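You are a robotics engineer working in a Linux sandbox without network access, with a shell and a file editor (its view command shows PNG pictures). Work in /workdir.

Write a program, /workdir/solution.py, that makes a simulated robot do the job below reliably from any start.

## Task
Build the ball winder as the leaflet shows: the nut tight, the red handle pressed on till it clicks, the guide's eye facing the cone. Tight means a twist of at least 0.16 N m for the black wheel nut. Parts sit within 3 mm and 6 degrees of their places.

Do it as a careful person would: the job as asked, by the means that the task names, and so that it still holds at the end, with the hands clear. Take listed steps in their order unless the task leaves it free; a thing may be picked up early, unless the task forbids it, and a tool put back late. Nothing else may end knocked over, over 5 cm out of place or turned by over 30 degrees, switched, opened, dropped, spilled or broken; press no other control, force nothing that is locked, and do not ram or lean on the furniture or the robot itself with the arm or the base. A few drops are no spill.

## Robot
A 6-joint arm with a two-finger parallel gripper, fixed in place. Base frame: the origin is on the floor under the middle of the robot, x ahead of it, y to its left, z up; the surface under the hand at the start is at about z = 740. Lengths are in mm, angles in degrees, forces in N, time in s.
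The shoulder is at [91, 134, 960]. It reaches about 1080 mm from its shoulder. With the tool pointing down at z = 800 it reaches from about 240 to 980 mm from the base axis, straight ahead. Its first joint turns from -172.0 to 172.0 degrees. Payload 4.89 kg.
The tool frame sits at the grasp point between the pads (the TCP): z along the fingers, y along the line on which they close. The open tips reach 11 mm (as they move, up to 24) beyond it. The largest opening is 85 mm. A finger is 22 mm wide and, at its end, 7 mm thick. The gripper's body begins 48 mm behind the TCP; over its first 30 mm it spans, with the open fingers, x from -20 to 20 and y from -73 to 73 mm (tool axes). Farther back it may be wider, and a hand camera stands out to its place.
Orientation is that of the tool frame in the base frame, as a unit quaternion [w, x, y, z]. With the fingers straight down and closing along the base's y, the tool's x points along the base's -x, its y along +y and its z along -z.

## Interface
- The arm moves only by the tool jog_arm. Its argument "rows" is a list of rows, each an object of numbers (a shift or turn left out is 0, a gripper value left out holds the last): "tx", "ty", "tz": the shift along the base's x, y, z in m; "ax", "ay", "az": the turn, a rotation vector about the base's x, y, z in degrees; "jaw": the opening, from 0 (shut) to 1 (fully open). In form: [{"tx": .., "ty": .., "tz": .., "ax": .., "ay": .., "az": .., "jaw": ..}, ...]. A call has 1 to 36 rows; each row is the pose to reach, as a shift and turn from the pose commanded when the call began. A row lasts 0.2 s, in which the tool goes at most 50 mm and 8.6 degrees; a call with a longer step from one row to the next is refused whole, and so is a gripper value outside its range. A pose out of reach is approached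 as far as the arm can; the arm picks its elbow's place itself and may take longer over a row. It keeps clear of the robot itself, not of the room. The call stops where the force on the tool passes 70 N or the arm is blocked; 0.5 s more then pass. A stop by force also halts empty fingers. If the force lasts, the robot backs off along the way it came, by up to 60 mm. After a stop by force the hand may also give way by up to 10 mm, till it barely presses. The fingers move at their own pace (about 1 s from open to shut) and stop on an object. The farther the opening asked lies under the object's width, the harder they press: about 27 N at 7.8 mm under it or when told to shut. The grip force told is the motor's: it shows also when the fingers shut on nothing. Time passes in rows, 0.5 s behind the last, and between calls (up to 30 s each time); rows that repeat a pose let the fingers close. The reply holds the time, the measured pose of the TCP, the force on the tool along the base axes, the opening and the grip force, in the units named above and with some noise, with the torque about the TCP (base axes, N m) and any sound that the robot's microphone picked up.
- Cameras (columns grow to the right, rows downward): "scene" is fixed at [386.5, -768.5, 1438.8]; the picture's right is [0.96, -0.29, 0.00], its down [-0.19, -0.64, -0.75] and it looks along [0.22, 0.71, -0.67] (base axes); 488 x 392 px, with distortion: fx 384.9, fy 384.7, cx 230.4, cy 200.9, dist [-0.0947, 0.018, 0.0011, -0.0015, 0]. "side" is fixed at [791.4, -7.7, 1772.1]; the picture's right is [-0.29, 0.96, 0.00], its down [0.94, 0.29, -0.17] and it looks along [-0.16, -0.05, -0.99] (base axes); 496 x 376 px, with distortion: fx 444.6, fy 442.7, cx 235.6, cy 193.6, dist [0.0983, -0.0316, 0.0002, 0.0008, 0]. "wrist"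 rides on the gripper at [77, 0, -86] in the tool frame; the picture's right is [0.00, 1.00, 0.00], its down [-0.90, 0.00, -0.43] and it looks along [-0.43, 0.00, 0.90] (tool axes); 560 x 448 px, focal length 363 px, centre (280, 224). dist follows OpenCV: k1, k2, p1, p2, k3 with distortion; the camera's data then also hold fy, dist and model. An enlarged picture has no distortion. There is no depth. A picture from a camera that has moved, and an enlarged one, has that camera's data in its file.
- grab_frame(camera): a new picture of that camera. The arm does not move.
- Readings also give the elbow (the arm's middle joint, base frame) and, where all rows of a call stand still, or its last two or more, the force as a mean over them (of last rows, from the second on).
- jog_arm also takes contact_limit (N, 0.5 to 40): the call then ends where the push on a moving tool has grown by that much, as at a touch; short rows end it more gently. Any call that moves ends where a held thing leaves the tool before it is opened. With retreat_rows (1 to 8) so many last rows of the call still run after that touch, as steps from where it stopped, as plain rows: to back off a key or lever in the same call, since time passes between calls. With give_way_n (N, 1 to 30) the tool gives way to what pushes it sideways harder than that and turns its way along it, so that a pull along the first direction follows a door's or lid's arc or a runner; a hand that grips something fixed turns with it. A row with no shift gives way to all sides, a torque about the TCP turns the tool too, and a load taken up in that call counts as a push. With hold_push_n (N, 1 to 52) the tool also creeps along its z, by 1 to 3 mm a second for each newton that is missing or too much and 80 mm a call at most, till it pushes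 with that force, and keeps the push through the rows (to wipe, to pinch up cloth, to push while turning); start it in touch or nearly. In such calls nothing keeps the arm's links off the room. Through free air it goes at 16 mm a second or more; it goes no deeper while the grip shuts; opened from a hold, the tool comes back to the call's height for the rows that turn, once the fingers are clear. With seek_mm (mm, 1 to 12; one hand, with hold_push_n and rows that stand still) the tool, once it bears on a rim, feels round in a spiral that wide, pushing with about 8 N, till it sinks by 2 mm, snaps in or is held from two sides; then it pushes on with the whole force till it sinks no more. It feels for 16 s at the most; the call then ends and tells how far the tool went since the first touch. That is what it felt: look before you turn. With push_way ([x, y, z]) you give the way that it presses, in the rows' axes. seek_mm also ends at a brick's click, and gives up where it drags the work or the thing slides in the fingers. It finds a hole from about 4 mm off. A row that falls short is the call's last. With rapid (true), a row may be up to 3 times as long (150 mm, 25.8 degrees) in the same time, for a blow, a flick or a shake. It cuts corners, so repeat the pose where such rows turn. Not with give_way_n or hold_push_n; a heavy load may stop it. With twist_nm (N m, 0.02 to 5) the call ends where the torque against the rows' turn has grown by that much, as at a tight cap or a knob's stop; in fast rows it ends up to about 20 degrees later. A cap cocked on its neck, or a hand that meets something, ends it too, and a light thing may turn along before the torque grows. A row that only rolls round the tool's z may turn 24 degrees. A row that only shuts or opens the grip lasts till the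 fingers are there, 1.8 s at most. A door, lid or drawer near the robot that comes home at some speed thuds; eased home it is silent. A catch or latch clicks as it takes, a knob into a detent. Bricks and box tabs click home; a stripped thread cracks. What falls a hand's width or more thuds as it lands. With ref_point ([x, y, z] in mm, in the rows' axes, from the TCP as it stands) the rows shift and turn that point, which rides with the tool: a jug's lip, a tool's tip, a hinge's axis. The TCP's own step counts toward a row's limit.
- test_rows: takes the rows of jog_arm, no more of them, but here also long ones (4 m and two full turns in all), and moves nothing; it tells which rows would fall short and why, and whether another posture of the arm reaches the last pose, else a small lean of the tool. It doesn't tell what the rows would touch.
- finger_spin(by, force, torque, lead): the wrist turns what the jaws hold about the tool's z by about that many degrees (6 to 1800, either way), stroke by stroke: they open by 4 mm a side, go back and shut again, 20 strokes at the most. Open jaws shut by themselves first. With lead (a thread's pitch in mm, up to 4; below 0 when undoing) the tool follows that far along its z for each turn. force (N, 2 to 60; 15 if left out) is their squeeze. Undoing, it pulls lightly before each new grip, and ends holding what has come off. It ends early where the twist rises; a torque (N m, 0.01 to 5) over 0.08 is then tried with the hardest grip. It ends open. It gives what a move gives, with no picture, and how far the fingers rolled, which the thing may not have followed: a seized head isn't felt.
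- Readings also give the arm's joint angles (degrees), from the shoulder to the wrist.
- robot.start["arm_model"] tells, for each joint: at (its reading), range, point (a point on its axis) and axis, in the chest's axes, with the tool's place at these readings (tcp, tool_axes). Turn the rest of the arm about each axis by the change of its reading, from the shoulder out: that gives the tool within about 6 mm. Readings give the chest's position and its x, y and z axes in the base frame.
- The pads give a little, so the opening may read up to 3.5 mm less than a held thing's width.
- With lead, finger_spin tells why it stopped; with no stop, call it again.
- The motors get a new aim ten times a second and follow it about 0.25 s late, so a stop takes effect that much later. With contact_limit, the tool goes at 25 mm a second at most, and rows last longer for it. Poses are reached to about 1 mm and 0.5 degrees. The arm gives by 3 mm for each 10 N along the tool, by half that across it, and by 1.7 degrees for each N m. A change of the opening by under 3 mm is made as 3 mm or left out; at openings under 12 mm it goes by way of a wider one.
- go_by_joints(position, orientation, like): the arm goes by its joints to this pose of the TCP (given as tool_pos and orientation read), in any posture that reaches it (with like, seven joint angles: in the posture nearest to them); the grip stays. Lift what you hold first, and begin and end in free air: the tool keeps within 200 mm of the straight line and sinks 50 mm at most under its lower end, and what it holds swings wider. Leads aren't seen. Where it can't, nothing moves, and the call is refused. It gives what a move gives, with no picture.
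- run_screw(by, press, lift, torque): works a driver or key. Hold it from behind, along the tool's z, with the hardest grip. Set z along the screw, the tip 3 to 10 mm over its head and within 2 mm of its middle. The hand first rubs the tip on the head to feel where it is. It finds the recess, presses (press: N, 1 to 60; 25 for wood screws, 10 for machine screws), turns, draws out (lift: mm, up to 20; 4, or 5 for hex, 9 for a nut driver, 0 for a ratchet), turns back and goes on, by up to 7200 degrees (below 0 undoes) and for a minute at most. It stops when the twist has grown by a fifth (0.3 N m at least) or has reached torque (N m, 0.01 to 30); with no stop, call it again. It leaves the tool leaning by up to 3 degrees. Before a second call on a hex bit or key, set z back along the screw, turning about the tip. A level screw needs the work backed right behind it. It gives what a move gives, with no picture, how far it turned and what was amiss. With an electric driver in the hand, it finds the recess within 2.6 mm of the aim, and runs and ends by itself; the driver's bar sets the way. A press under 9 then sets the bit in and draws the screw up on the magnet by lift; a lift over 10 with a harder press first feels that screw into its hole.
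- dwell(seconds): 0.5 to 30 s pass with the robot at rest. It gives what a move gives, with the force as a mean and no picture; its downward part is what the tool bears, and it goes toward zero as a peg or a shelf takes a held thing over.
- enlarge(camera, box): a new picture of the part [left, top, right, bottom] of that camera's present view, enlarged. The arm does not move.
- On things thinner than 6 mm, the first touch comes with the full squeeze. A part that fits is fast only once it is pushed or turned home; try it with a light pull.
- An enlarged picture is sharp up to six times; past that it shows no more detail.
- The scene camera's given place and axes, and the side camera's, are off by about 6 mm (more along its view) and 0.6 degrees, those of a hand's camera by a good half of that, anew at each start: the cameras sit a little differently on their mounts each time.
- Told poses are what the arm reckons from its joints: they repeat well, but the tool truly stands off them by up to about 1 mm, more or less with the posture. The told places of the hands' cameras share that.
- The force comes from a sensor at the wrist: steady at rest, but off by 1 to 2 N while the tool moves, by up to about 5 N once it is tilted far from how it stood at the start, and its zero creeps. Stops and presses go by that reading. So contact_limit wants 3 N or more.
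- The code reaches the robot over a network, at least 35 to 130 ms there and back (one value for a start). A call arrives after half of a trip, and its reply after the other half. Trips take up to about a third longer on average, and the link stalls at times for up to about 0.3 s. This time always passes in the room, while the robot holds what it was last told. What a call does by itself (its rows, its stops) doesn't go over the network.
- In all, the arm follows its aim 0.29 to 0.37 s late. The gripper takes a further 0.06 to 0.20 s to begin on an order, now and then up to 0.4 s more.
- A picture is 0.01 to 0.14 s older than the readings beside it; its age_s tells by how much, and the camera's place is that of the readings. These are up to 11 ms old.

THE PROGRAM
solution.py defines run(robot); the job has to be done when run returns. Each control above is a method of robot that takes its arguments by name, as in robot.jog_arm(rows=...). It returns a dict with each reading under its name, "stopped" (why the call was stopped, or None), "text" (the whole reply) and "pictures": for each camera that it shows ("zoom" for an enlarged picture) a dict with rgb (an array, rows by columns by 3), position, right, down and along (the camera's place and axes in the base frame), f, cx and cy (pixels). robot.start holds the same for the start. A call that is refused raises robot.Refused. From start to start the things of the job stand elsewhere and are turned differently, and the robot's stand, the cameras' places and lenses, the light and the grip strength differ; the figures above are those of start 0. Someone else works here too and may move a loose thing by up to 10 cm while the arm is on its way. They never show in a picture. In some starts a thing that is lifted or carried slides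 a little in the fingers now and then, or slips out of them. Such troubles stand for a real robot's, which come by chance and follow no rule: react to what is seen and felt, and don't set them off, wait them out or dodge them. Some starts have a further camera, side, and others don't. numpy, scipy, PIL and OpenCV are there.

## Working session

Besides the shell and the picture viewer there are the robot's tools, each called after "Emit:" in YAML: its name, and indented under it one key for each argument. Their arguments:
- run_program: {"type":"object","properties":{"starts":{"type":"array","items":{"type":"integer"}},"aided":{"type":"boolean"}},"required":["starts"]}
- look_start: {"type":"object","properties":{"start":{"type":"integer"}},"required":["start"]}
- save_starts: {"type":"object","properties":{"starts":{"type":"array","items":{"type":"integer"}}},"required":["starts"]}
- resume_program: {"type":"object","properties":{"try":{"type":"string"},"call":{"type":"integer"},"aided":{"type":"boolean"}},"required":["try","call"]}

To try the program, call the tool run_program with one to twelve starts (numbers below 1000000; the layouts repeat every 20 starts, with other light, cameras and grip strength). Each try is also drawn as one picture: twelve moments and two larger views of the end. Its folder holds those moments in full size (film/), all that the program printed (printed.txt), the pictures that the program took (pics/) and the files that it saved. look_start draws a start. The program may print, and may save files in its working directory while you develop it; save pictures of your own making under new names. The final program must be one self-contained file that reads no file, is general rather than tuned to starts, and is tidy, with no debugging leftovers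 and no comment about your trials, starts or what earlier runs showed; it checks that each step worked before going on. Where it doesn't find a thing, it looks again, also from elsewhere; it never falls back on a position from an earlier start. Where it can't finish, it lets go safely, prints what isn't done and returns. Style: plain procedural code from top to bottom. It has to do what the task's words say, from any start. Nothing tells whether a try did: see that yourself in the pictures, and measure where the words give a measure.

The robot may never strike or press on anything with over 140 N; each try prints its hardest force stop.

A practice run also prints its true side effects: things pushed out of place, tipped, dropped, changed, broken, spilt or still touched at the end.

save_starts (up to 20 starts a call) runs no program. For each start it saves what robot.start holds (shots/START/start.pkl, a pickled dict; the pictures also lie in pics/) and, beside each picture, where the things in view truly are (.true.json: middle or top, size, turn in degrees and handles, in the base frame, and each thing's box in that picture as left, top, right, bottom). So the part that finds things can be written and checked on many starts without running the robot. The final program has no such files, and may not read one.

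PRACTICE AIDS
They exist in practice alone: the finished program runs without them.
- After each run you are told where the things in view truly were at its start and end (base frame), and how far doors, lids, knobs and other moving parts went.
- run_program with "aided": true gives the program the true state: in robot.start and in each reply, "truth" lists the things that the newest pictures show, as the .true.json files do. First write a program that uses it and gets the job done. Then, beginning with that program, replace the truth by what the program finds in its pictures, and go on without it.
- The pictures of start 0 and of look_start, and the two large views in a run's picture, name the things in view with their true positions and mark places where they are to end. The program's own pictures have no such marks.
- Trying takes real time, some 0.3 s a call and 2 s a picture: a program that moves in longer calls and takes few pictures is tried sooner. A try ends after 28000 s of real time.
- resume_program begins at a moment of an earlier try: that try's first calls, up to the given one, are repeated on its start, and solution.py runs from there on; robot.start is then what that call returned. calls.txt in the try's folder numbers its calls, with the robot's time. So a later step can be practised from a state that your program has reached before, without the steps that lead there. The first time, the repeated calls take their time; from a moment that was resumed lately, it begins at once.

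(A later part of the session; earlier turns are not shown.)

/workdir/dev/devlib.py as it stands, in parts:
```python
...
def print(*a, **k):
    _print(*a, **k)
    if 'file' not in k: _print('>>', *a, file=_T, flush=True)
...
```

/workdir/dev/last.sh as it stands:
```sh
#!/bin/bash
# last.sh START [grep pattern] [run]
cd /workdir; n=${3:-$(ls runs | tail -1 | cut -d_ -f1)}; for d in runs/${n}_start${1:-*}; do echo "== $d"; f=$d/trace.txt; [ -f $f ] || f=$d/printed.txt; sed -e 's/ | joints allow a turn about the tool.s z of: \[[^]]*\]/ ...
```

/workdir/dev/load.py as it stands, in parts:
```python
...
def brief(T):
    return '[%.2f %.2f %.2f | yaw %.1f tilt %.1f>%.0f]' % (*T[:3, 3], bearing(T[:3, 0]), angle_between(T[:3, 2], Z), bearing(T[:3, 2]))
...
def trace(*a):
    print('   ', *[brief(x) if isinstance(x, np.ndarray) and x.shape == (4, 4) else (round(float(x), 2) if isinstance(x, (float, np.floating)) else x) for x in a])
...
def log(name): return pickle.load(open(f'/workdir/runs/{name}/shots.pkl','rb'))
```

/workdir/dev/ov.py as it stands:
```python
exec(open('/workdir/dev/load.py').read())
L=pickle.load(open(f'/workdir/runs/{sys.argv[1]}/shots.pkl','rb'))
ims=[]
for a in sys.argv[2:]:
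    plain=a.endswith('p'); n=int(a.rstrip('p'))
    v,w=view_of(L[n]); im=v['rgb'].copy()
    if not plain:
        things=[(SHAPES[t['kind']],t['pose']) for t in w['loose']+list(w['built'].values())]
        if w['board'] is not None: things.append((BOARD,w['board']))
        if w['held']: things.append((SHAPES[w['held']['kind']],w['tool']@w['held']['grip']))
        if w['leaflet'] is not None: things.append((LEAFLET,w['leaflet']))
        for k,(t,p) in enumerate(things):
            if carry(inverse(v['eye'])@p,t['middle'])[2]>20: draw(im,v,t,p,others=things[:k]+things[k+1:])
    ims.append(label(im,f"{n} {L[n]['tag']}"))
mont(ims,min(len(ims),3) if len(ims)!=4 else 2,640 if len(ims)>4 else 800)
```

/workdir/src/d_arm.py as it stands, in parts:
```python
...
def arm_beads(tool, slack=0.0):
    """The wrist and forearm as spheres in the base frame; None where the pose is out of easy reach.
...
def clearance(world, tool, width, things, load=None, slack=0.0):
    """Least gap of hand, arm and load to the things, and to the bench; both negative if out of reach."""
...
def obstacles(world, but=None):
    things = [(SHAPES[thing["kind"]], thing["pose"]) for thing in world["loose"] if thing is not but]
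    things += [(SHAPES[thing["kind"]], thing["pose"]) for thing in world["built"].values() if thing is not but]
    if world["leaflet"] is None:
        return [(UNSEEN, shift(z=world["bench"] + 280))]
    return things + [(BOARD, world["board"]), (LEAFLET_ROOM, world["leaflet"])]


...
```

Emit:
run_program:
  starts: [14,16,17,5,13,41,42,43]

```text
start 14: the program ran to its end; ended at 778 s after 275 calls; force stops 0; side effects: none; picture: runs/026_start14/film.png
truly, at the start (base frame, mm): brass bush middle [160.0, 689.0, 745.0], turned 61.0 degrees; brass bush middle [218.0, 879.0, 745.0], turned -157.0 degrees; drive wheel middle [677.0, 614.0, 758.0], turned 95.0 degrees; slanted spindle head middle [49.0, 696.0, 776.0], turned 134.0 degrees; winding cone middle [127.0, 851.0, 783.0], turned 74.0 degrees; yarn guide middle [659.0, 448.0, 796.0], turned -154.0 degrees; black wheel nut middle [214.0, 501.0, 747.0], turned 171.0 degrees; red crank handle middle [483.0, 610.0, 752.0], turned -36.0 degrees; drilled offcut middle [565.0, 416.0, 751.0], turned -45.0 degrees
truly, at the end (base frame, mm): brass bush middle [357.0, 682.0, 763.0], turned 25.0 degrees; brass bush middle [294.0, 744.0, 763.0], turned 168.0 degrees; drive wheel middle [356.0, 682.0, 786.0], turned -44.0 degrees; slanted spindle head middle [294.0, 744.0, 804.0], turned -46.0 degrees; winding cone middle [283.0, 754.0, 850.0], turned 58.0 degrees; yarn guide middle [200.0, 768.0, 767.0], turned 135.0 degrees; black wheel nut middle [357.0, 682.0, 806.0], turned 173.0 degrees; red crank handle middle [386.0, 653.0, 808.0], turned -104.0 degrees; ball winder leaflet middle [512.0, 920.0, 873.0], turned -45.0 degrees
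Trouble: the bush has slipped out of the fingers.
Trouble: the bush is not where it was.
Trouble: forced drop of guide.
Trouble: the guide does not go onto its place.
Trouble: there is no clear way for the hand.
Trouble: there is no clear way for the hand.
Trouble: there is no clear way for the hand.
Trouble: there is no clear way for the hand.
Not done: guide.

start 16: the program ran to its end; ended at 641 s after 228 calls; force stops 0; side effects: none; picture: runs/026_start16/film.png
truly, at the start (base frame, mm): brass bush middle [844.0, -37.0, 745.0], turned -132.0 degrees; brass bush middle [580.0, -33.0, 745.0], turned -159.0 degrees; drive wheel middle [741.0, -279.0, 758.0], turned 176.0 degrees; slanted spindle head middle [845.0, 188.0, 776.0], turned 78.0 degrees; winding cone middle [786.0, 277.0, 783.0], turned 3.0 degrees; yarn guide middle [913.0, -368.0, 796.0], turned -120.0 degrees; black wheel nut middle [625.0, -284.0, 747.0], turned -28.0 degrees; red crank handle middle [511.0, -36.0, 752.0], turned -130.0 degrees
truly, at the end (base frame, mm): brass bush middle [734.0, 19.0, 763.0], turned -129.0 degrees; brass bush middle [734.0, -70.0, 763.0], turned -160.0 degrees; drive wheel middle [734.0, -70.0, 786.0], turned -88.0 degrees; slanted spindle head middle [734.0, 18.0, 804.0], turned -91.0 degrees; winding cone middle [734.0, 34.0, 850.0], turned -13.0 degrees; yarn guide middle [734.0, 102.0, 800.0], turned -90.0 degrees; black wheel nut middle [734.0, -70.0, 806.0], turned 10.0 degrees; red crank handle middle [736.0, -112.0, 808.0], turned -151.0 degrees; ball winder leaflet middle [1036.0, 51.0, 873.0], turned -91.0 degrees
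Trouble: forced drop of bush.
Trouble: the bush is not where it was.
The ball winder is built.

start 17: the program ran to its end; ended at 784 s after 296 calls; force stops 0; side effects: none; picture: runs/026_start17/film.png
truly, at the start (base frame, mm): brass bush middle [861.0, 293.0, 745.0], turned -116.0 degrees; brass bush middle [813.0, 387.0, 745.0], turned -8.0 degrees; drive wheel middle [738.0, -216.0, 758.0], turned -107.0 degrees; slanted spindle head middle [554.0, 44.0, 776.0], turned -180.0 degrees; winding cone middle [727.0, 250.0, 783.0], turned -114.0 degrees; yarn guide middle [669.0, -457.0, 796.0], turned -136.0 degrees; black wheel nut middle [767.0, 80.0, 747.0], turned 72.0 degrees; red crank handle middle [454.0, -278.0, 752.0], turned -122.0 degrees
truly, at the end (base frame, mm): brass bush middle [684.0, 69.0, 763.0], turned -116.0 degrees; brass bush middle [684.0, -20.0, 763.0], turned -50.0 degrees; drive wheel middle [684.0, -20.0, 786.0], turned -89.0 degrees; slanted spindle head middle [684.0, 68.0, 804.0], turned -91.0 degrees; winding cone middle [684.0, 83.0, 850.0], turned 161.0 degrees; yarn guide middle [700.0, 94.0, 770.0], turned -147.0 degrees; black wheel nut middle [684.0, -20.0, 806.0], turned 58.0 degrees; red crank handle middle [685.0, -62.0, 808.0], turned -161.0 degrees
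Trouble: forced drop of bush.
Trouble: forced drop of wheel.
Trouble: forced drop of cone.
Trouble: forced drop of handle.
Trouble: forced drop of guide.
Trouble: there is no way to grip the guide.
Trouble: there is no way to grip the guide.
Trouble: there is no way to grip the guide.
Trouble: there is no way to grip the guide.
Not done: guide.

start 5: the program ran to its end; ended at 790 s after 279 calls; force stops 0; side effects: none; picture: runs/026_start5/film.png
truly, at the start (base frame, mm): brass bush middle [848.0, 269.0, 745.0], turned -91.0 degrees; brass bush middle [711.0, 391.0, 745.0], turned -90.0 degrees; drive wheel middle [988.0, -253.0, 758.0], turned -106.0 degrees; slanted spindle head middle [670.0, 131.0, 776.0], turned 153.0 degrees; winding cone middle [643.0, 24.0, 783.0], turned 149.0 degrees; yarn guide middle [748.0, -186.0, 796.0], turned -45.0 degrees; black wheel nut middle [575.0, -385.0, 747.0], turned 90.0 degrees; red crank handle middle [611.0, -95.0, 752.0], turned -33.0 degrees
truly, at the end (base frame, mm): brass bush middle [784.0, 69.0, 763.0], turned -105.0 degrees; brass bush middle [784.0, -20.0, 763.0], turned -120.0 degrees; drive wheel middle [784.0, -20.0, 786.0], turned -88.0 degrees; slanted spindle head middle [784.0, 68.0, 804.0], turned -88.0 degrees; winding cone middle [784.0, 83.0, 850.0], turned 167.0 degrees; yarn guide middle [784.0, 152.0, 800.0], turned -90.0 degrees; black wheel nut middle [784.0, -20.0, 806.0], turned 133.0 degrees; red crank handle middle [785.0, -62.0, 808.0], turned -137.0 degrees; ball winder leaflet middle [1062.0, 92.0, 873.0], turned -92.0 degrees
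Trouble: forced drop of nut.
Trouble: forced drop of spindle.
Trouble: forced drop of guide.
The ball winder is built.

start 13: the program ran to its end; ended at 1163 s after 451 calls; force stops 0; side effects: none; picture: runs/026_start13/film.png
truly, at the start (base frame, mm): brass bush middle [855.0, 43.0, 745.0], turned -7.0 degrees; brass bush middle [862.0, 240.0, 745.0], turned -53.0 degrees; drive wheel middle [771.0, -251.0, 758.0], turned 24.0 degrees; slanted spindle head middle [527.0, 100.0, 776.0], turned 149.0 degrees; winding cone middle [781.0, 171.0, 783.0], turned 26.0 degrees; yarn guide middle [503.0, -153.0, 796.0], turned 36.0 degrees; black wheel nut middle [621.0, 35.0, 747.0], turned -112.0 degrees; red crank handle middle [845.0, -481.0, 752.0], turned 161.0 degrees; drilled offcut middle [694.0, -405.0, 751.0], turned -90.0 degrees
truly, at the end (base frame, mm): brass bush middle [734.0, -70.0, 763.0], turned -9.0 degrees; brass bush middle [734.0, 19.0, 763.0], turned -81.0 degrees; drive wheel middle [734.0, -70.0, 786.0], turned -90.0 degrees; slanted spindle head middle [734.0, 19.0, 804.0], turned -89.0 degrees; winding cone middle [733.0, 34.0, 850.0], turned -51.0 degrees; yarn guide middle [734.0, 102.0, 800.0], turned -90.0 degrees; black wheel nut middle [734.0, -70.0, 806.0], turned -105.0 degrees; red crank handle middle [734.0, -112.0, 808.0], turned 85.0 degrees; ball winder leaflet middle [1022.0, -24.0, 873.0], turned -93.0 degrees
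Trouble: forced drop of bush.
Trouble: the bush is not where it was.
Trouble: forced drop of spindle.
Trouble: the spindle has slipped out of the fingers.
Trouble: forced drop of cone.
Trouble: forced drop of handle.
Trouble: forced drop of guide.
The ball winder is built.

start 41: the program ran to its end; ended at 674 s after 242 calls; force stops 0; side effects: none; picture: runs/026_start41/film.png
truly, at the start (base frame, mm): brass bush middle [875.0, 392.0, 745.0], turned -157.0 degrees; brass bush middle [667.0, 80.0, 745.0], turned 178.0 degrees; drive wheel middle [958.0, -354.0, 758.0], turned 90.0 degrees; slanted spindle head middle [869.0, -11.0, 776.0], turned 95.0 degrees; winding cone middle [730.0, 213.0, 783.0], turned -38.0 degrees; yarn guide middle [807.0, -213.0, 796.0], turned 82.0 degrees; black wheel nut middle [623.0, -150.0, 747.0], turned -155.0 degrees; red crank handle middle [571.0, -73.0, 752.0], turned -114.0 degrees
truly, at the end (base frame, mm): brass bush middle [784.0, -70.0, 763.0], turned -177.0 degrees; brass bush middle [784.0, 18.0, 763.0], turned 163.0 degrees; drive wheel middle [784.0, -70.0, 786.0], turned -90.0 degrees; slanted spindle head middle [784.0, 19.0, 804.0], turned -91.0 degrees; winding cone middle [784.0, 34.0, 850.0], turned -35.0 degrees; yarn guide middle [784.0, 102.0, 800.0], turned 91.0 degrees; black wheel nut middle [784.0, -70.0, 806.0], turned -136.0 degrees; red crank handle middle [784.0, -112.0, 808.0], turned -137.0 degrees; ball winder leaflet middle [1043.0, 46.0, 873.0], turned -101.0 degrees
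Trouble: forced drop of bush.
Trouble: forced drop of nut.
Trouble: forced drop of guide.
The ball winder is built.

start 42: the program ran to its end; ended at 799 s after 310 calls; force stops 0; side effects: none; picture: runs/026_start42/film.png
truly, at the start (base frame, mm): brass bush middle [891.0, 267.0, 745.0], turned 134.0 degrees; brass bush middle [932.0, 194.0, 745.0], turned 111.0 degrees; drive wheel middle [803.0, -230.0, 758.0], turned -11.0 degrees; slanted spindle head middle [698.0, 153.0, 776.0], turned 169.0 degrees; winding cone middle [715.0, 265.0, 783.0], turned 89.0 degrees; yarn guide middle [965.0, -250.0, 796.0], turned -150.0 degrees; black wheel nut middle [653.0, 39.0, 747.0], turned 108.0 degrees; red crank handle middle [609.0, -269.0, 752.0], turned -120.0 degrees
truly, at the end (base frame, mm): brass bush middle [834.0, -20.0, 763.0], turned 108.0 degrees; brass bush middle [834.0, 69.0, 763.0], turned 111.0 degrees; drive wheel middle [834.0, -20.0, 786.0], turned -90.0 degrees; slanted spindle head middle [834.0, 68.0, 804.0], turned -91.0 degrees; winding cone middle [834.0, 83.0, 850.0], turned 4.0 degrees; yarn guide middle [834.0, 153.0, 800.0], turned -180.0 degrees; black wheel nut middle [834.0, -20.0, 806.0], turned 108.0 degrees; red crank handle middle [834.0, -62.0, 808.0], turned -168.0 degrees; ball winder leaflet middle [1114.0, -6.0, 873.0], turned -89.0 degrees
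Trouble: the bush has slipped out of the fingers.
Trouble: the move was stopped: stopped in row 5: the held thing left the tool; the commanded pose is now the measured one.
Trouble: the bush has slipped out of the fingers.
Trouble: the cone is not where it was.
Trouble: forced drop of cone.
Trouble: the handle has slipped out of the fingers.
Trouble: the guide is not on its place.
Trouble: the guide is not where it was.
Trouble: the guide is not where it was.
Trouble: the guide is not where it was.
Trouble: the guide is not where it was.
Not done: guide.

start 43: the program ran to its end; ended at 748 s after 283 calls; force stops 0; side effects: none; picture: runs/026_start43/film.png
truly, at the start (base frame, mm): brass bush middle [654.0, 379.0, 745.0], turned -135.0 degrees; brass bush middle [843.0, 306.0, 745.0], turned -118.0 degrees; drive wheel middle [832.0, -241.0, 758.0], turned 78.0 degrees; slanted spindle head middle [513.0, 106.0, 776.0], turned 140.0 degrees; winding cone middle [679.0, 491.0, 783.0], turned -40.0 degrees; yarn guide middle [601.0, -207.0, 796.0], turned -179.0 degrees; black wheel nut middle [603.0, 58.0, 747.0], turned 32.0 degrees; red crank handle middle [551.0, -19.0, 752.0], turned -128.0 degrees
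truly, at the end (base frame, mm): brass bush middle [734.0, 30.0, 763.0], turned 178.0 degrees; brass bush middle [734.0, 118.0, 763.0], turned -133.0 degrees; drive wheel middle [734.0, 30.0, 786.0], turned -88.0 degrees; slanted spindle head middle [734.0, 118.0, 804.0], turned -91.0 degrees; winding cone middle [734.0, 133.0, 850.0], turned -74.0 degrees; yarn guide middle [734.0, 202.0, 800.0], turned 91.0 degrees; black wheel nut middle [734.0, 30.0, 806.0], turned 177.0 degrees; red crank handle middle [735.0, -12.0, 808.0], turned -149.0 degrees; ball winder leaflet middle [1005.0, 76.0, 873.0], turned -92.0 degrees
Trouble: forced drop of bush.
Trouble: forced drop of nut.
Trouble: forced drop of guide.
The ball winder is built.
```

```bash
cd /workdir; dev/last.sh 42 'guide|Trouble|SLIP|seek|down ' | cut -c1-210
```

```text
== runs/026_start42
 examined guide 0.57 0.19 [920.91 176.42 740.00 | yaw 24.4 tilt 0.0>-61] #8
 examined guide 0.5 0.16 [884.48 231.91 740.00 | yaw 89.0 tilt 0.0>-46] #9
 examined guide 0.39 0.3 [861.77 -195.44 740.00 | yaw -15.0 tilt 0.0>1] #10
 examined guide 0.39 0.29 [861.02 -197.90 740.00 | yaw 160.7 tilt 0.0>-171] #17
 examined guide 0.31 0.96 [967.23 -250.82 740.00 | yaw 119.1 tilt 0.0>-4] #19
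 SLIP bush [835.36 67.88 780.31 | yaw -0.3 tilt 0.2>94] F: [-0.2, 1.5, -0.2] | row 13: the held thing left the tool #35
>> Trouble: the bush has slipped out of the fingers.
>> Trouble: the move was stopped: stopped in row 5: the held thing left the tool 
 SLIP bush [634.69 -105.08 828.03 | yaw 169.7 tilt 0.2>-69] F: [0.2, 0.2, 0.1] | heard: thud | row 18: the held thing left the tool #39
>> Trouble: the bush has slipped out of the fingers.
 down [0.04 0.06 0.21 | yaw -0.3 tilt 0.0>7] F: [0.4, 0.3, 0.9] | row 21: touch #43
 down [0.58 0.04 -0.00 | yaw 0.1 tilt 0.2>-37] F: [-0.1, 0.1, 0.4] | row 21: touch #47
 down [-0.01 0.00 0.15 | yaw 0.0 tilt 0.1>75] F: [0.1, 0.4, -1.1] | row 24: touch #51
 down [0.27 0.08 5.67 | yaw 0.1 tilt 0.1>34] F: [0.1, 0.0, 0.0] | row 12: touch #55
 down [0.11 0.04 -0.00 | yaw 0.0 tilt 0.1>-83] F: [0.6, 0.6, 0.4] | row 17: touch #59
>> Trouble: the cone is not where it was.
>> Trouble: forced drop of cone.
 down [-0.27 -0.13 0.65 | yaw 0.1 tilt 0.2>-162] F: [1.2, 0.3, 0.5] | row 18: touch #73
 set down [0.30 -0.14 0.12 | yaw 0.1 tilt 0.1>149] F: [-0.3, -0.2, 0.4] | row 11: touch #78
 SLIP handle [727.63 -50.98 847.38 | yaw 173.3 tilt 56.5>-111] F: [0.7, 0.1, 0.2] | heard: thud | row 24: the held thing left the tool #81
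>> Trouble: the handle has slipped out of the fingers.
 down [0.07 0.43 0.97 | yaw 0.3 tilt 0.3>-75] F: [1.2, 0.8, 1.2] | row 17: touch #85
 PLAN guide 33 0 -30 [962.85 -242.96 815.01 | yaw 119.1 tilt 150.0>-61] #87
 look again guide [-0.2 -1.22 0. ] [967.03 -252.04 740.23 | yaw 119.6 tilt 0.0>-47] 0.64 #88
 gripped guide 18.0 24.1 [29.86 0.12 69.39 | yaw -0.0 tilt 150.1>-180] #88
 down [-0.48 -0.41 0.03 | yaw 0.1 tilt 0.4>91] F: [-0.4, 0.4, 0.3] | row 13: touch #89
>> Trouble: the guide is not on its place.
 examined guide 0.58 0.84 [834.79 152.59 758.23 | yaw 179.6 tilt 0.0>87] #95
 PLAN guide 33 0 -30 [825.79 152.64 833.01 | yaw 179.6 tilt 150.0>-0] #95
 look again guide [-1.07 -0.84 -0. ] [833.72 151.74 758.23 | yaw -179.3 tilt 0.0>-6] 0.47 #96
>> Trouble: the guide is not where it was.
 examined guide 0.65 0.85 [834.57 152.57 758.23 | yaw -0.1 tilt 0.0>-172] #98
 PLAN guide 33 -180 -30 [825.57 152.58 833.01 | yaw 179.9 tilt 150.0>-0] #98
 look again guide [-0.9 -0.34 -0. ] [833.67 152.23 758.23 | yaw 0.7 tilt 0.0>-21] 0.48 #99
>> Trouble: the guide is not where it was.
 examined guide 0.61 0.88 [834.67 152.57 758.23 | yaw 179.8 tilt 0.0>-179] #101
 PLAN guide 33 0 -30 [825.67 152.60 833.01 | yaw 179.8 tilt 150.0>-0] #101
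 look again guide [-0.91 -0.5 -0. ] [833.75 152.07 758.23 | yaw -178.7 tilt 0.0>-148] 0.48 #102
>> Trouble: the guide is not where it was.
 examined guide 0.62 0.85 [834.75 152.67 758.23 | yaw 179.8 tilt 0.0>172] #104
 PLAN guide 33 0 -30 [825.75 152.70 833.01 | yaw 179.8 tilt 150.0>-0] #104
 look again guide [ 1.06 -0.55 -0. ] [835.81 152.12 758.23 | yaw -178.6 tilt 0.0>-105] 0.47 #105
>> Trouble: the guide is not where it was.
>> Not done: guide.
```

```bash
cd /workdir; dev/last.sh 14 | sed -n '/FORCED guide/,$p' | grep -v free | cut -c1-230; dev/last.sh 17 | sed -n '/FORCED guide/,$p' | grep -v free | cut -c1-200 | head -30
```

```text
 FORCED guide [-159.17 -34.63 146.41 | yaw 65.1 tilt 10.6>-28] #72
>> Trouble: forced drop of guide.
 F: [0.3, 1.7, 0.9] | heard: thud #72
 examined guide 0.42 0.29 [143.59 574.22 740.21 | yaw -84.1 tilt 0.0>117] #74
 examined guide 0.41 0.3 [143.48 574.34 740.21 | yaw 94.7 tilt 0.0>126] #75
 examined guide 0.31 0.28 [202.01 610.21 740.21 | yaw 27.9 tilt 0.0>172] #76
 located guide 4 [142.79 570.71 795.56] [210.11 614.60 749.16 | yaw -22.0 tilt 89.5>-144] 0.95 #80
 PLAN guide 33 -180 45 [150.78 571.53 768.25 | yaw -145.0 tilt 135.5>37] #81
 look again guide [-1.25 -0.63 -0. ] [208.86 613.96 749.16 | yaw -22.0 tilt 89.5>-144] 0.95 #82
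 gripped guide 17.9 23.8 [-39.13 -0.13 64.79 | yaw 0.0 tilt 134.9>0] #82
 in hand still [-0.3 -0.11 0. ] [ 0.22 -0.12 0.11] 0.95 17.9 #83
 in hand slid [-0.27 -0.12 -0.14] [ 0.24 -0.15 0.12] 0.95 17.9 #83
 in hand tipped [-0.29 -0.06 -0.88] [ 0.4 -0.21 0.21] 0.96 17.9 #83
 set down [0.31 -0.17 1.67 | yaw 0.1 tilt 0.2>117] F: [-2.3, -1.6, 1.1] | row 11: touch #83
 look again guide [-0.49 -1.11 -0. ] [358.94 421.98 740.21 | yaw -124.7 tilt 0.0>-123] 0.99 #84
 PLAN guide 33 -180 -60 [349.66 428.41 810.21 | yaw 145.3 tilt 120.0>-35] #85
 look again guide [ 2.71 -0.66 0. ] [361.66 421.33 740.21 | yaw -124.3 tilt 0.0>-119] 0.84 #86
 gripped guide 17.9 24.0 [55.28 -0.59 44.89 | yaw 89.8 tilt 120.0>180] #86
 in hand still [-0.01 -0.38 0.07] [-0.15 -0.05 -0. ] 0.86 17.9 #87
 in hand slid [-0.02 -0.38 0.11] [-0.15 -0.05 -0. ] 0.87 17.9 #87
 in hand tipped [-0.92 -1.27 0.63] [ 0.33 -0.55 -0.04] 0.96 17.9 #87
 down [-0.04 0.28 13.81 | yaw 0.1 tilt 0.2>-38] F: [0.1, 2.3, 1.8] | row 11: touch #87
 in hand still [-0.28 -0.29 0.16] [-0.04 0.11 -0.01] 0.94 17.9 #88
 in hand slid [-0.28 -0.29 0.2 ] [-0.02 0.09 -0.01] 0.95 17.9 #88
 in hand tipped [-1.7 -1.66 0.69] [-0.22 0.3 -0.02] 0.98 17.9 #88
 seek [1.68 1.68 11.93 | yaw -1.1 tilt 0.2>45] F: [1.5, -1.1, 10.2] | mean force: [0.66, 2.18, 9.46] | the tool went since the first touch: [-2.3, 0.5, -2.3] #88
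 in hand still [ 0.05 -0. 0.27] [-0.06 -0.07 -0.07] 0.63 17.9 #89
 in hand slid [-0.15 -0.18 2.67] [-0.08 -0.03 -0.06] 0.75 17.9 #89
 in hand tipped [-3.99 -4.19 2.3 ] [-2.77 2.52 -0.08] 0.98 17.9 #89
 down [0.23 0.04 13.74 | yaw -0.2 tilt 0.1>112] F: [-0.2, 2.7, 3.8] | row 8: touch #89
 in hand still [-0.04 0.01 0.04] [ 0.03 0.02 -0.08] 0.99 17.9 #90
 in hand slid [-0.04 0.02 0.04] [ 0.03 0.02 -0.08] 0.99 17.9 #90
 in hand tipped [-1.98 -1.84 0.77] [-2.44 2.61 -0.02] 0.99 17.9 #90
 seek [-1.83 0.38 11.12 | yaw -1.8 tilt 0.8>116] F: [1.0, 5.6, 11.0] | mean force: [0.6, 2.76, 9.56] | the tool went since the first touch: [0.9, -1.8, -2.7] #90
 in hand still [-0.22 -0.22 0.25] [-0.09 0.01 -0.01] 0.58 17.9 #91
 in hand slid [-0.19 -0.17 0.89] [-0.06 0.02 -0.01] 0.64 17.9 #91
 in hand tipped [-6.95 -6.26 4.03] [-7.63 8.42 0.08] 0.94 17.9 #91
 down [0.13 1.92 24.58 | yaw 0.1 tilt 2.4>-87] F: [-1.1, 2.1, 2.5] | the forearm leant on something, up to 35 N | stops so far: 1 | row 5: the arm was blocked (forearm on something outside) #91
 in hand still [0.01 0.08 0.09] [0.03 0.06 0.01] 0.96 17.9 #92
 in hand slid [0.01 0.07 0.11] [0.03 0.06 0.01] 0.96 17.9 #92
 in hand tipped [-0.18 -0.1 0.13] [-0.24 0.34 0.01] 0.96 17.9 #92
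 seek [1.40 0.04 28.17 | yaw -0.1 tilt 1.6>-103] F: [-1.3, 2.7, 1.1] | mean force: [-0.91, 2.8, 1.9] | the forearm leant on something, up to 78 N | hardest press of base, trunk or arm so far: 77 N | stops so far: 2 | row 1: the ar
>> Trouble: the guide does not go onto its place.
 F: [-1.5, 2.4, 1.2] | the forearm leant on something, up to 24 N | hardest press of base, trunk or arm so far: 77 N | stops so far: 2 #92
>> Trouble: there is no clear way for the hand.
 F: [-1.5, 2.4, 1.2] | the forearm leant on something, up to 24 N | hardest press of base, trunk or arm so far: 77 N | stops so far: 2 #92
>> Trouble: there is no clear way for the hand.
 F: [-1.5, 2.4, 1.2] | the forearm leant on something, up to 24 N | hardest press of base, trunk or arm so far: 77 N | stops so far: 2 #92
>> Trouble: there is no clear way for the hand.
 F: [-1.5, 2.4, 1.2] | the forearm leant on something, up to 24 N | hardest press of base, trunk or arm so far: 77 N | stops so far: 2 #92
>> Trouble: there is no clear way for the hand.
 F: [-1.5, 2.4, 1.2] | the forearm leant on something, up to 24 N | hardest press of base, trunk or arm so far: 77 N | stops so far: 2 #92
>> Not done: guide.
 FORCED guide [-0.22 117.43 86.68 | yaw 90.1 tilt 0.1>-98] #87
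>> Trouble: forced drop of guide.
 F: [-1.2, -0.9, 2.3] #87
 examined guide 0.58 0.3 [690.71 108.49 758.42 | yaw 36.5 tilt 0.0>-163] #89
 located guide 4 [688.54 111.84 813.77] [669.31 141.42 766.50 | yaw -146.3 tilt 82.4>-57] 0.63 #93
>> Trouble: there is no way to grip the guide.
 F: [-1.7, -1.2, 2.7] #94
>> Trouble: there is no way to grip the guide.
 F: [-1.3, -0.8, 2.3] #96
>> Trouble: there is no way to grip the guide.
 F: [-0.9, -0.7, 1.9] #98
>> Trouble: there is no way to grip the guide.
 F: [-0.4, -0.6, 1.9] #100
>> Not done: guide.
```

```bash
cd /workdir; python3 dev/ov.py 026_start42 17p 18p 19p 88 89 90; grep -n "leant\|blocked" runs/026_start14/calls.txt | head; tail -30 runs/026_start14/calls.txt | cut -c1-200
```

```text
246 684.3 s enlarge
247 686.1 s jog_arm
248 690.0 s jog_arm
249 690.0 s grab_frame
250 691.9 s jog_arm
251 696.8 s jog_arm
252 696.8 s enlarge
253 701.2 s jog_arm
254 702.5 s jog_arm
255 710.7 s jog_arm
256 711.6 s jog_arm
257 711.6 s grab_frame
258 715.9 s jog_arm
259 716.0 s grab_frame
260 733.9 s jog_arm
261 735.8 s jog_arm
262 735.8 s grab_frame
263 739.6 s jog_arm
264 739.6 s grab_frame
265 757.6 s jog_arm
266 759.5 s jog_arm
267 759.5 s grab_frame
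268 762.5 s jog_arm
269 762.5 s grab_frame
270 764.5 s jog_arm
271 765.9 s jog_arm
272 772.0 s jog_arm
273 773.0 s jog_arm
274 775.1 s jog_arm
275 778.0 s jog_arm
```

View /workdir/pics/m.png

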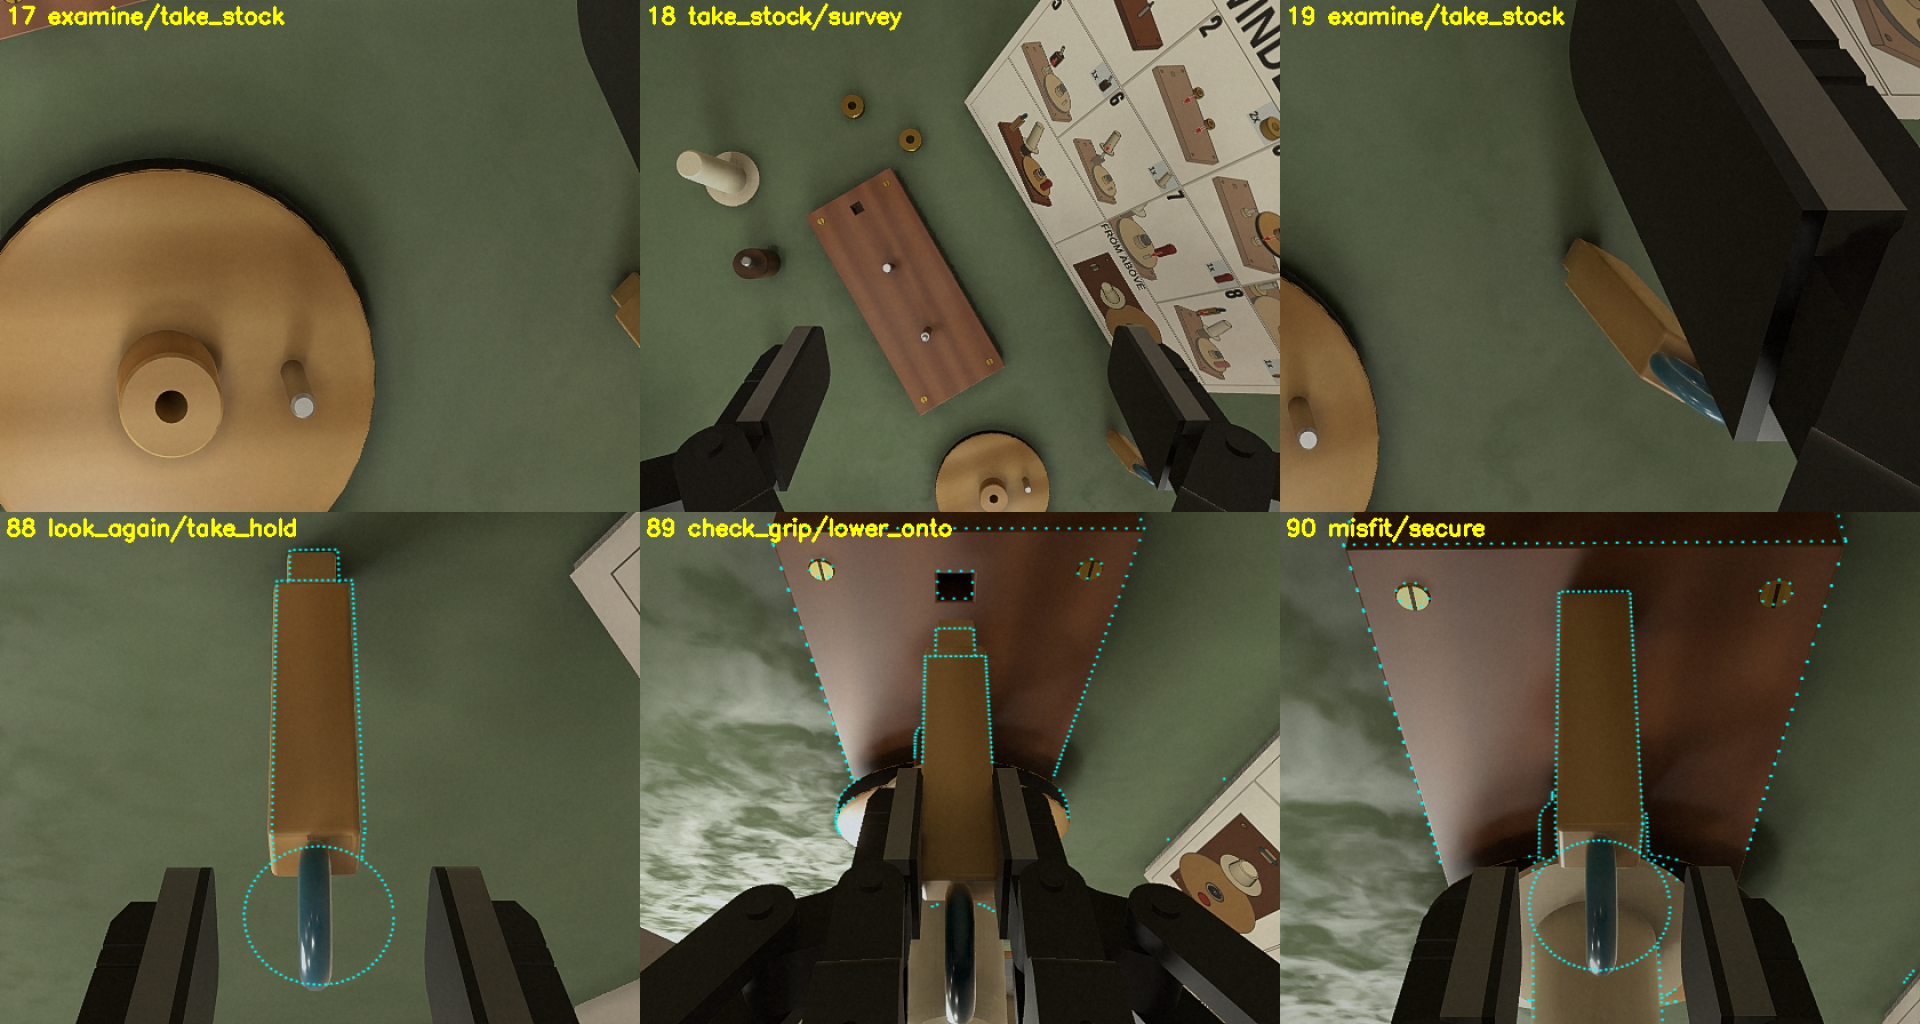

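View /workdir/runs/026_start14/film.png

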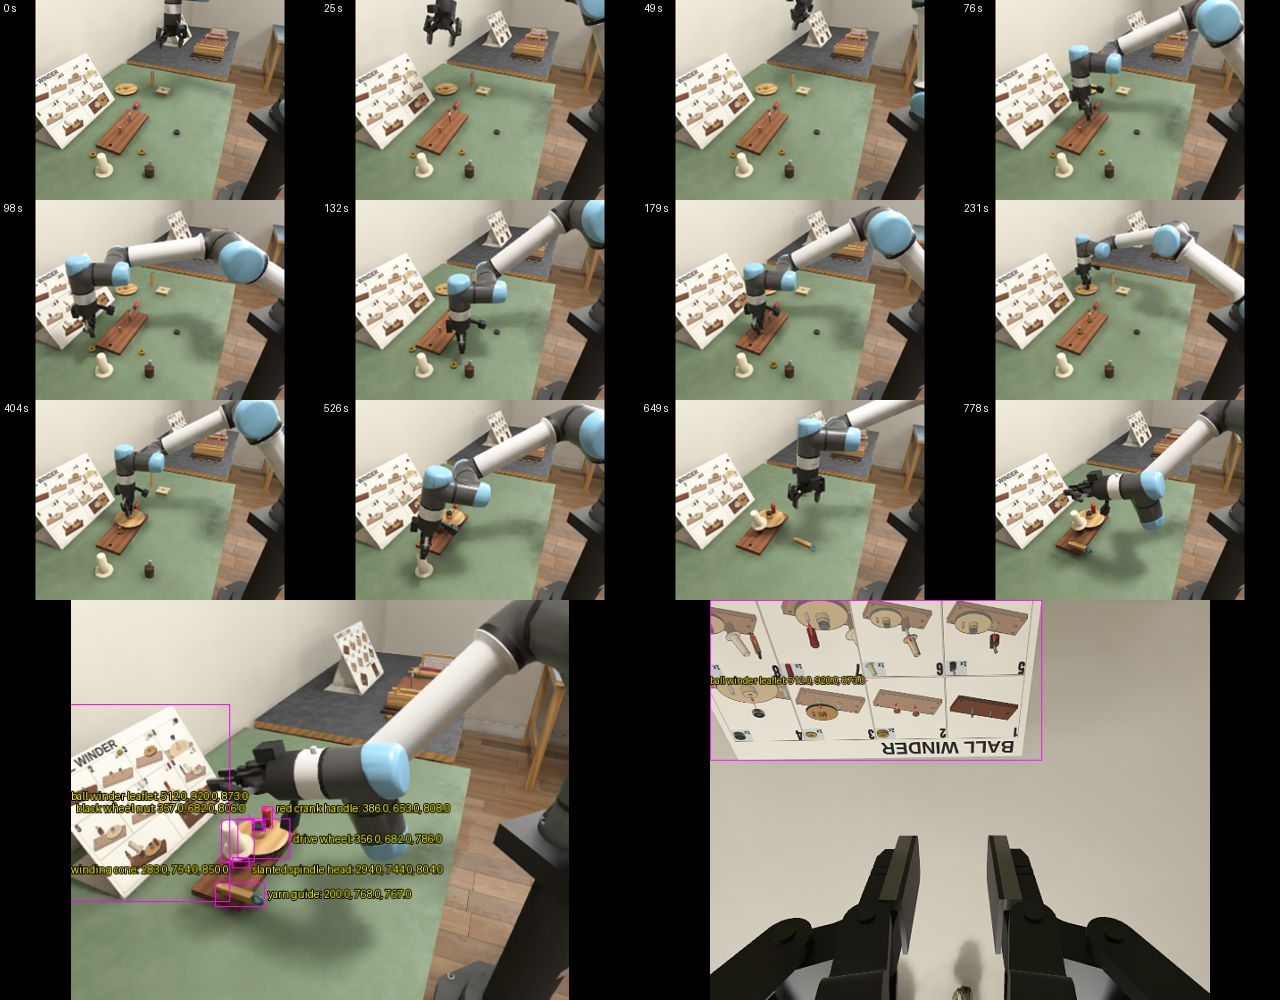

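```bash
cd /workdir; cat > dev/x5.py <<'E'
import glob,re,sys
kind=sys.argv[1]
for f in sorted(glob.glob('/workdir/runs/02[3-9]_*/trace.txt')+glob.glob('/workdir/runs/0[3-9]*/trace.txt')):
    L=[re.sub(' +',' ',l.strip()) for l in open(f)]
    for i,l in enumerate(L):
        if l.startswith('gripped '+kind) and i+4<len(L) and L[i+4].startswith('down'):
            g=lambda s:re.search(r'\[([^\]|]*)',s)[1].strip()
            q=lambda s:s.split(']')[-1].split()[0]
            rot=re.findall(r'\[([^\]]*)\]',L[i+3])[1]
            nxt=[x for x in L[i+5:i+9] if x.startswith('seek')]
            print(f.split('/')[3][:12].ljust(12),'lean',L[i-2].split()[4].ljust(4),'q',q(L[i+1]),q(L[i+2]),q(L[i+3]),'| tip',g(L[i+3]).ljust(18),rot.ljust(18),'| down',g(L[i+4]).ljust(18), ('seek '+g(nxt[0])) if nxt else '')
E
python3 dev/x5.py guide; cat > dev/x6.py <<'E'
exec(open('/workdir/dev/load.py').read())
L=log('026_start14')
for n in (86,87,88,90,91,92):
    w=L[n]['world']; a=arm_beads(w['tool'],20); print(n,brief(w['tool']),(a[:,2]-a[:,3]).min()-w['bench'], clearance(w,w['tool'],18,obstacles(w)))
E
python3 dev/x6.py
```

```text
023_start0   lean -30  q 0.93 0.94 0.96 | tip 0.17 1.17 0.53     -0.4 -0.14 0.      | down 0.16 -0.09 -0.21   
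023_start10  lean -30  q 0.78 0.79 0.88 | tip 0.05 0.91 0.75     -0.85 0.07 -0.04   | down -0.54 -0.21 -0.06  
023_start11  lean -45  q 0.88 0.92 0.97 | tip -0.87 0.1 0.55      0.09 2.59 -0.02   | down 0.33 -0.32 0.71    
023_start6   lean -45  q 0.86 0.87 0.92 | tip -0.1 2.65 1.2      2.78 0.06 0.       | down -0.50 0.23 -0.21   
023_start8   lean -30  q 0.97 0.97 0.98 | tip 0.36 0.36 0.04     -0.22 -0.12 -0.    | down -0.20 0.01 0.04    
023_start9   lean -30  q 0.84 0.84 0.9 | tip -0.18 1.45 0.36    -0.22 0.05 -0.02   | down -0.95 -0.25 -0.37  
024_start12  lean -30  q 0.95 0.96 0.96 | tip -0.09 0.76 0.59    -0.18 0.08 -0.02   | down -0.29 0.18 -0.03   
024_start13  lean -45  q 0.89 0.9 0.88 | tip -0.09 0.3 0.54     -0.18 0.05 -0.     | down -0.72 0.01 -0.08   
024_start15  lean -30  q 0.91 0.91 0.93 | tip 0.28 0.66 0.42      0.23 -0.17 -0.05  | down -0.66 -0.23 -0.14  
024_start18  lean -30  q 0.98 0.98 0.97 | tip 0.08 0.17 0.34     -0.6 0.16 0.01     | down -0.07 -0.72 0.39   
024_start19  lean -60  q 0.77 0.68 0.75 | tip 0.07 0.3 0.39      -1.35 -0.02 -0.    | down -0.72 0.41 0.04    
024_start2   lean -30  q 0.92 0.95 0.97 | tip 0.29 1.52 1.02     -0.16 -0.21 -0.    | down -0.50 -0.48 12.26  seek -0.20 -0.02 0.41
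024_start5   lean -45  q 0.75 0.8 0.96 | tip -0.08 1.72 1.1     0.88 0. 0.         | down 0.50 -0.01 0.81    
024_start7   lean -30  q 0.71 0.73 0.8 | tip 0.57 1.24 0.98     -0.78 -0.31 -0.05  | down -0.81 0.25 -0.29   
025_start24  lean -30  q 0.84 0.84 0.93 | tip 0.08 1.88 0.96     -0.72 -0.08 0.     | down 0.32 -0.36 13.49   seek -2.42 -0.05 -0.43
025_start25  lean -30  q 0.91 0.91 0.9 | tip 0.39 1.05 0.41      0.11 -0.12 -0.05  | down -0.56 -0.10 -0.01  
025_start26  lean -30  q 0.88 0.89 0.91 | tip -0.01 0.64 0.6     -0.08 0.03 -0.02   | down -0.65 -0.51 0.15   
025_start27  lean -30  q 0.82 0.8 0.88 | tip 0.21 1.07 0.51     -0.18 -0.12 -0.04  | down -0.49 -0.04 12.38  seek -0.42 -0.20 0.05
025_start28  lean -30  q 0.94 0.94 0.94 | tip -0.02 0.75 0.12    -0.09 0.01 0.      | down 0.02 -0.71 0.16    
025_start29  lean -30  q 0.83 0.8 0.89 | tip 0.08 1.93 0.52     -0.27 0.14 -0.02   | down -0.27 0.09 -0.00   
025_start30  lean -30  q 0.96 0.96 0.97 | tip -0.08 1.13 0.71    -0.62 0.01 0.02    | down -0.34 -0.33 0.19   
025_start31  lean -30  q 0.98 0.96 0.98 | tip 0. 1.52 0.79       -0.86 -0.04 -0.03  | down -0.77 -0.00 0.12   
025_start32  lean -30  q 0.92 0.93 0.93 | tip 0.08 0.47 0.62     -0.94 0.03 -0.01   | down -0.13 -0.03 0.10   
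025_start33  lean -30  q 0.9 0.91 0.89 | tip 0.17 0.98 0.95     -1.23 0.01 -0.02   | down -0.12 -0.51 0.25   
025_start34  lean -60  q 0.73 0.95 0.95 | tip -0.23 0.17 -3.83    0.51 -0.17 0.02   | down -0.11 0.15 12.78   seek -0.63 0.29 1.43
025_start35  lean -30  q 0.85 0.86 0.9 | tip 0.28 0.79 0.51     -0.34 -0.15 -0.01  | down -0.18 -0.65 0.32   
026_start13  lean -45  q 0.92 0.94 0.94 | tip 0.16 0.06 0.26      0.8 0.07 -0.      | down -0.63 0.17 -0.01   
026_start14  lean -60  q 0.86 0.87 0.96 | tip -0.92 -1.27 0.63    0.33 -0.55 -0.04  | down -0.04 0.28 13.81   seek 1.68 1.68 11.93
026_start16  lean -60  q 0.71 0.75 0.78 | tip 3.65 0.03 -1.51     0.11 -3.73 -0.2   | down -0.28 -0.26 14.32  seek -0.87 -2.17 0.41
026_start41  lean -45  q 0.92 0.92 0.93 | tip 0.36 1.47 1.22      2.68 -0.27 -0.01  | down -0.17 0.11 0.16    
026_start42  lean -30  q 0.68 0.86 0.86 | tip 0.02 1.86 -1.98     0.52 -0.08 0.01   | down -0.48 -0.41 0.03   
026_start43  lean -60  q 0.81 0.82 0.91 | tip 0.15 1.29 0.69      1.16 -0.19 -0.04  | down 0.46 -0.29 0.15    
026_start5   lean -60  q 0.92 0.91 0.96 | tip -0.36 1.85 0.12    1.86 0.03 0.02     | down -0.05 0.25 0.08    
86 [310.90 455.27 838.18 | yaw 145.0 tilt 119.9>-35] 147.76017222329858 (np.float64(21.123406873007266), np.float64(49.82521797616903))
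87 [226.47 795.43 855.16 | yaw -134.6 tilt 120.0>45] 90.65134588706724 (np.float64(14.623904716664015), np.float64(67.06003655607276))
88 [226.35 795.40 828.83 | yaw -135.2 tilt 119.9>45] 63.93133532173749 (np.float64(20.16069661871998), np.float64(40.53234358364523))
90 [227.14 796.29 825.47 | yaw -136.2 tilt 115.9>45] 40.81888916362402 (np.float64(20.374487916099532), np.float64(27.93583673795331))
91 [227.83 793.48 835.25 | yaw -137.1 tilt 115.9>44] 50.963526640042005 (np.float64(19.187673798972973), np.float64(37.738306386245426))
92 [225.65 794.70 831.54 | yaw -134.8 tilt 107.0>45] 3.224627783834194 (np.float64(23.898428547033163), np.float64(3.224627783834194))
```

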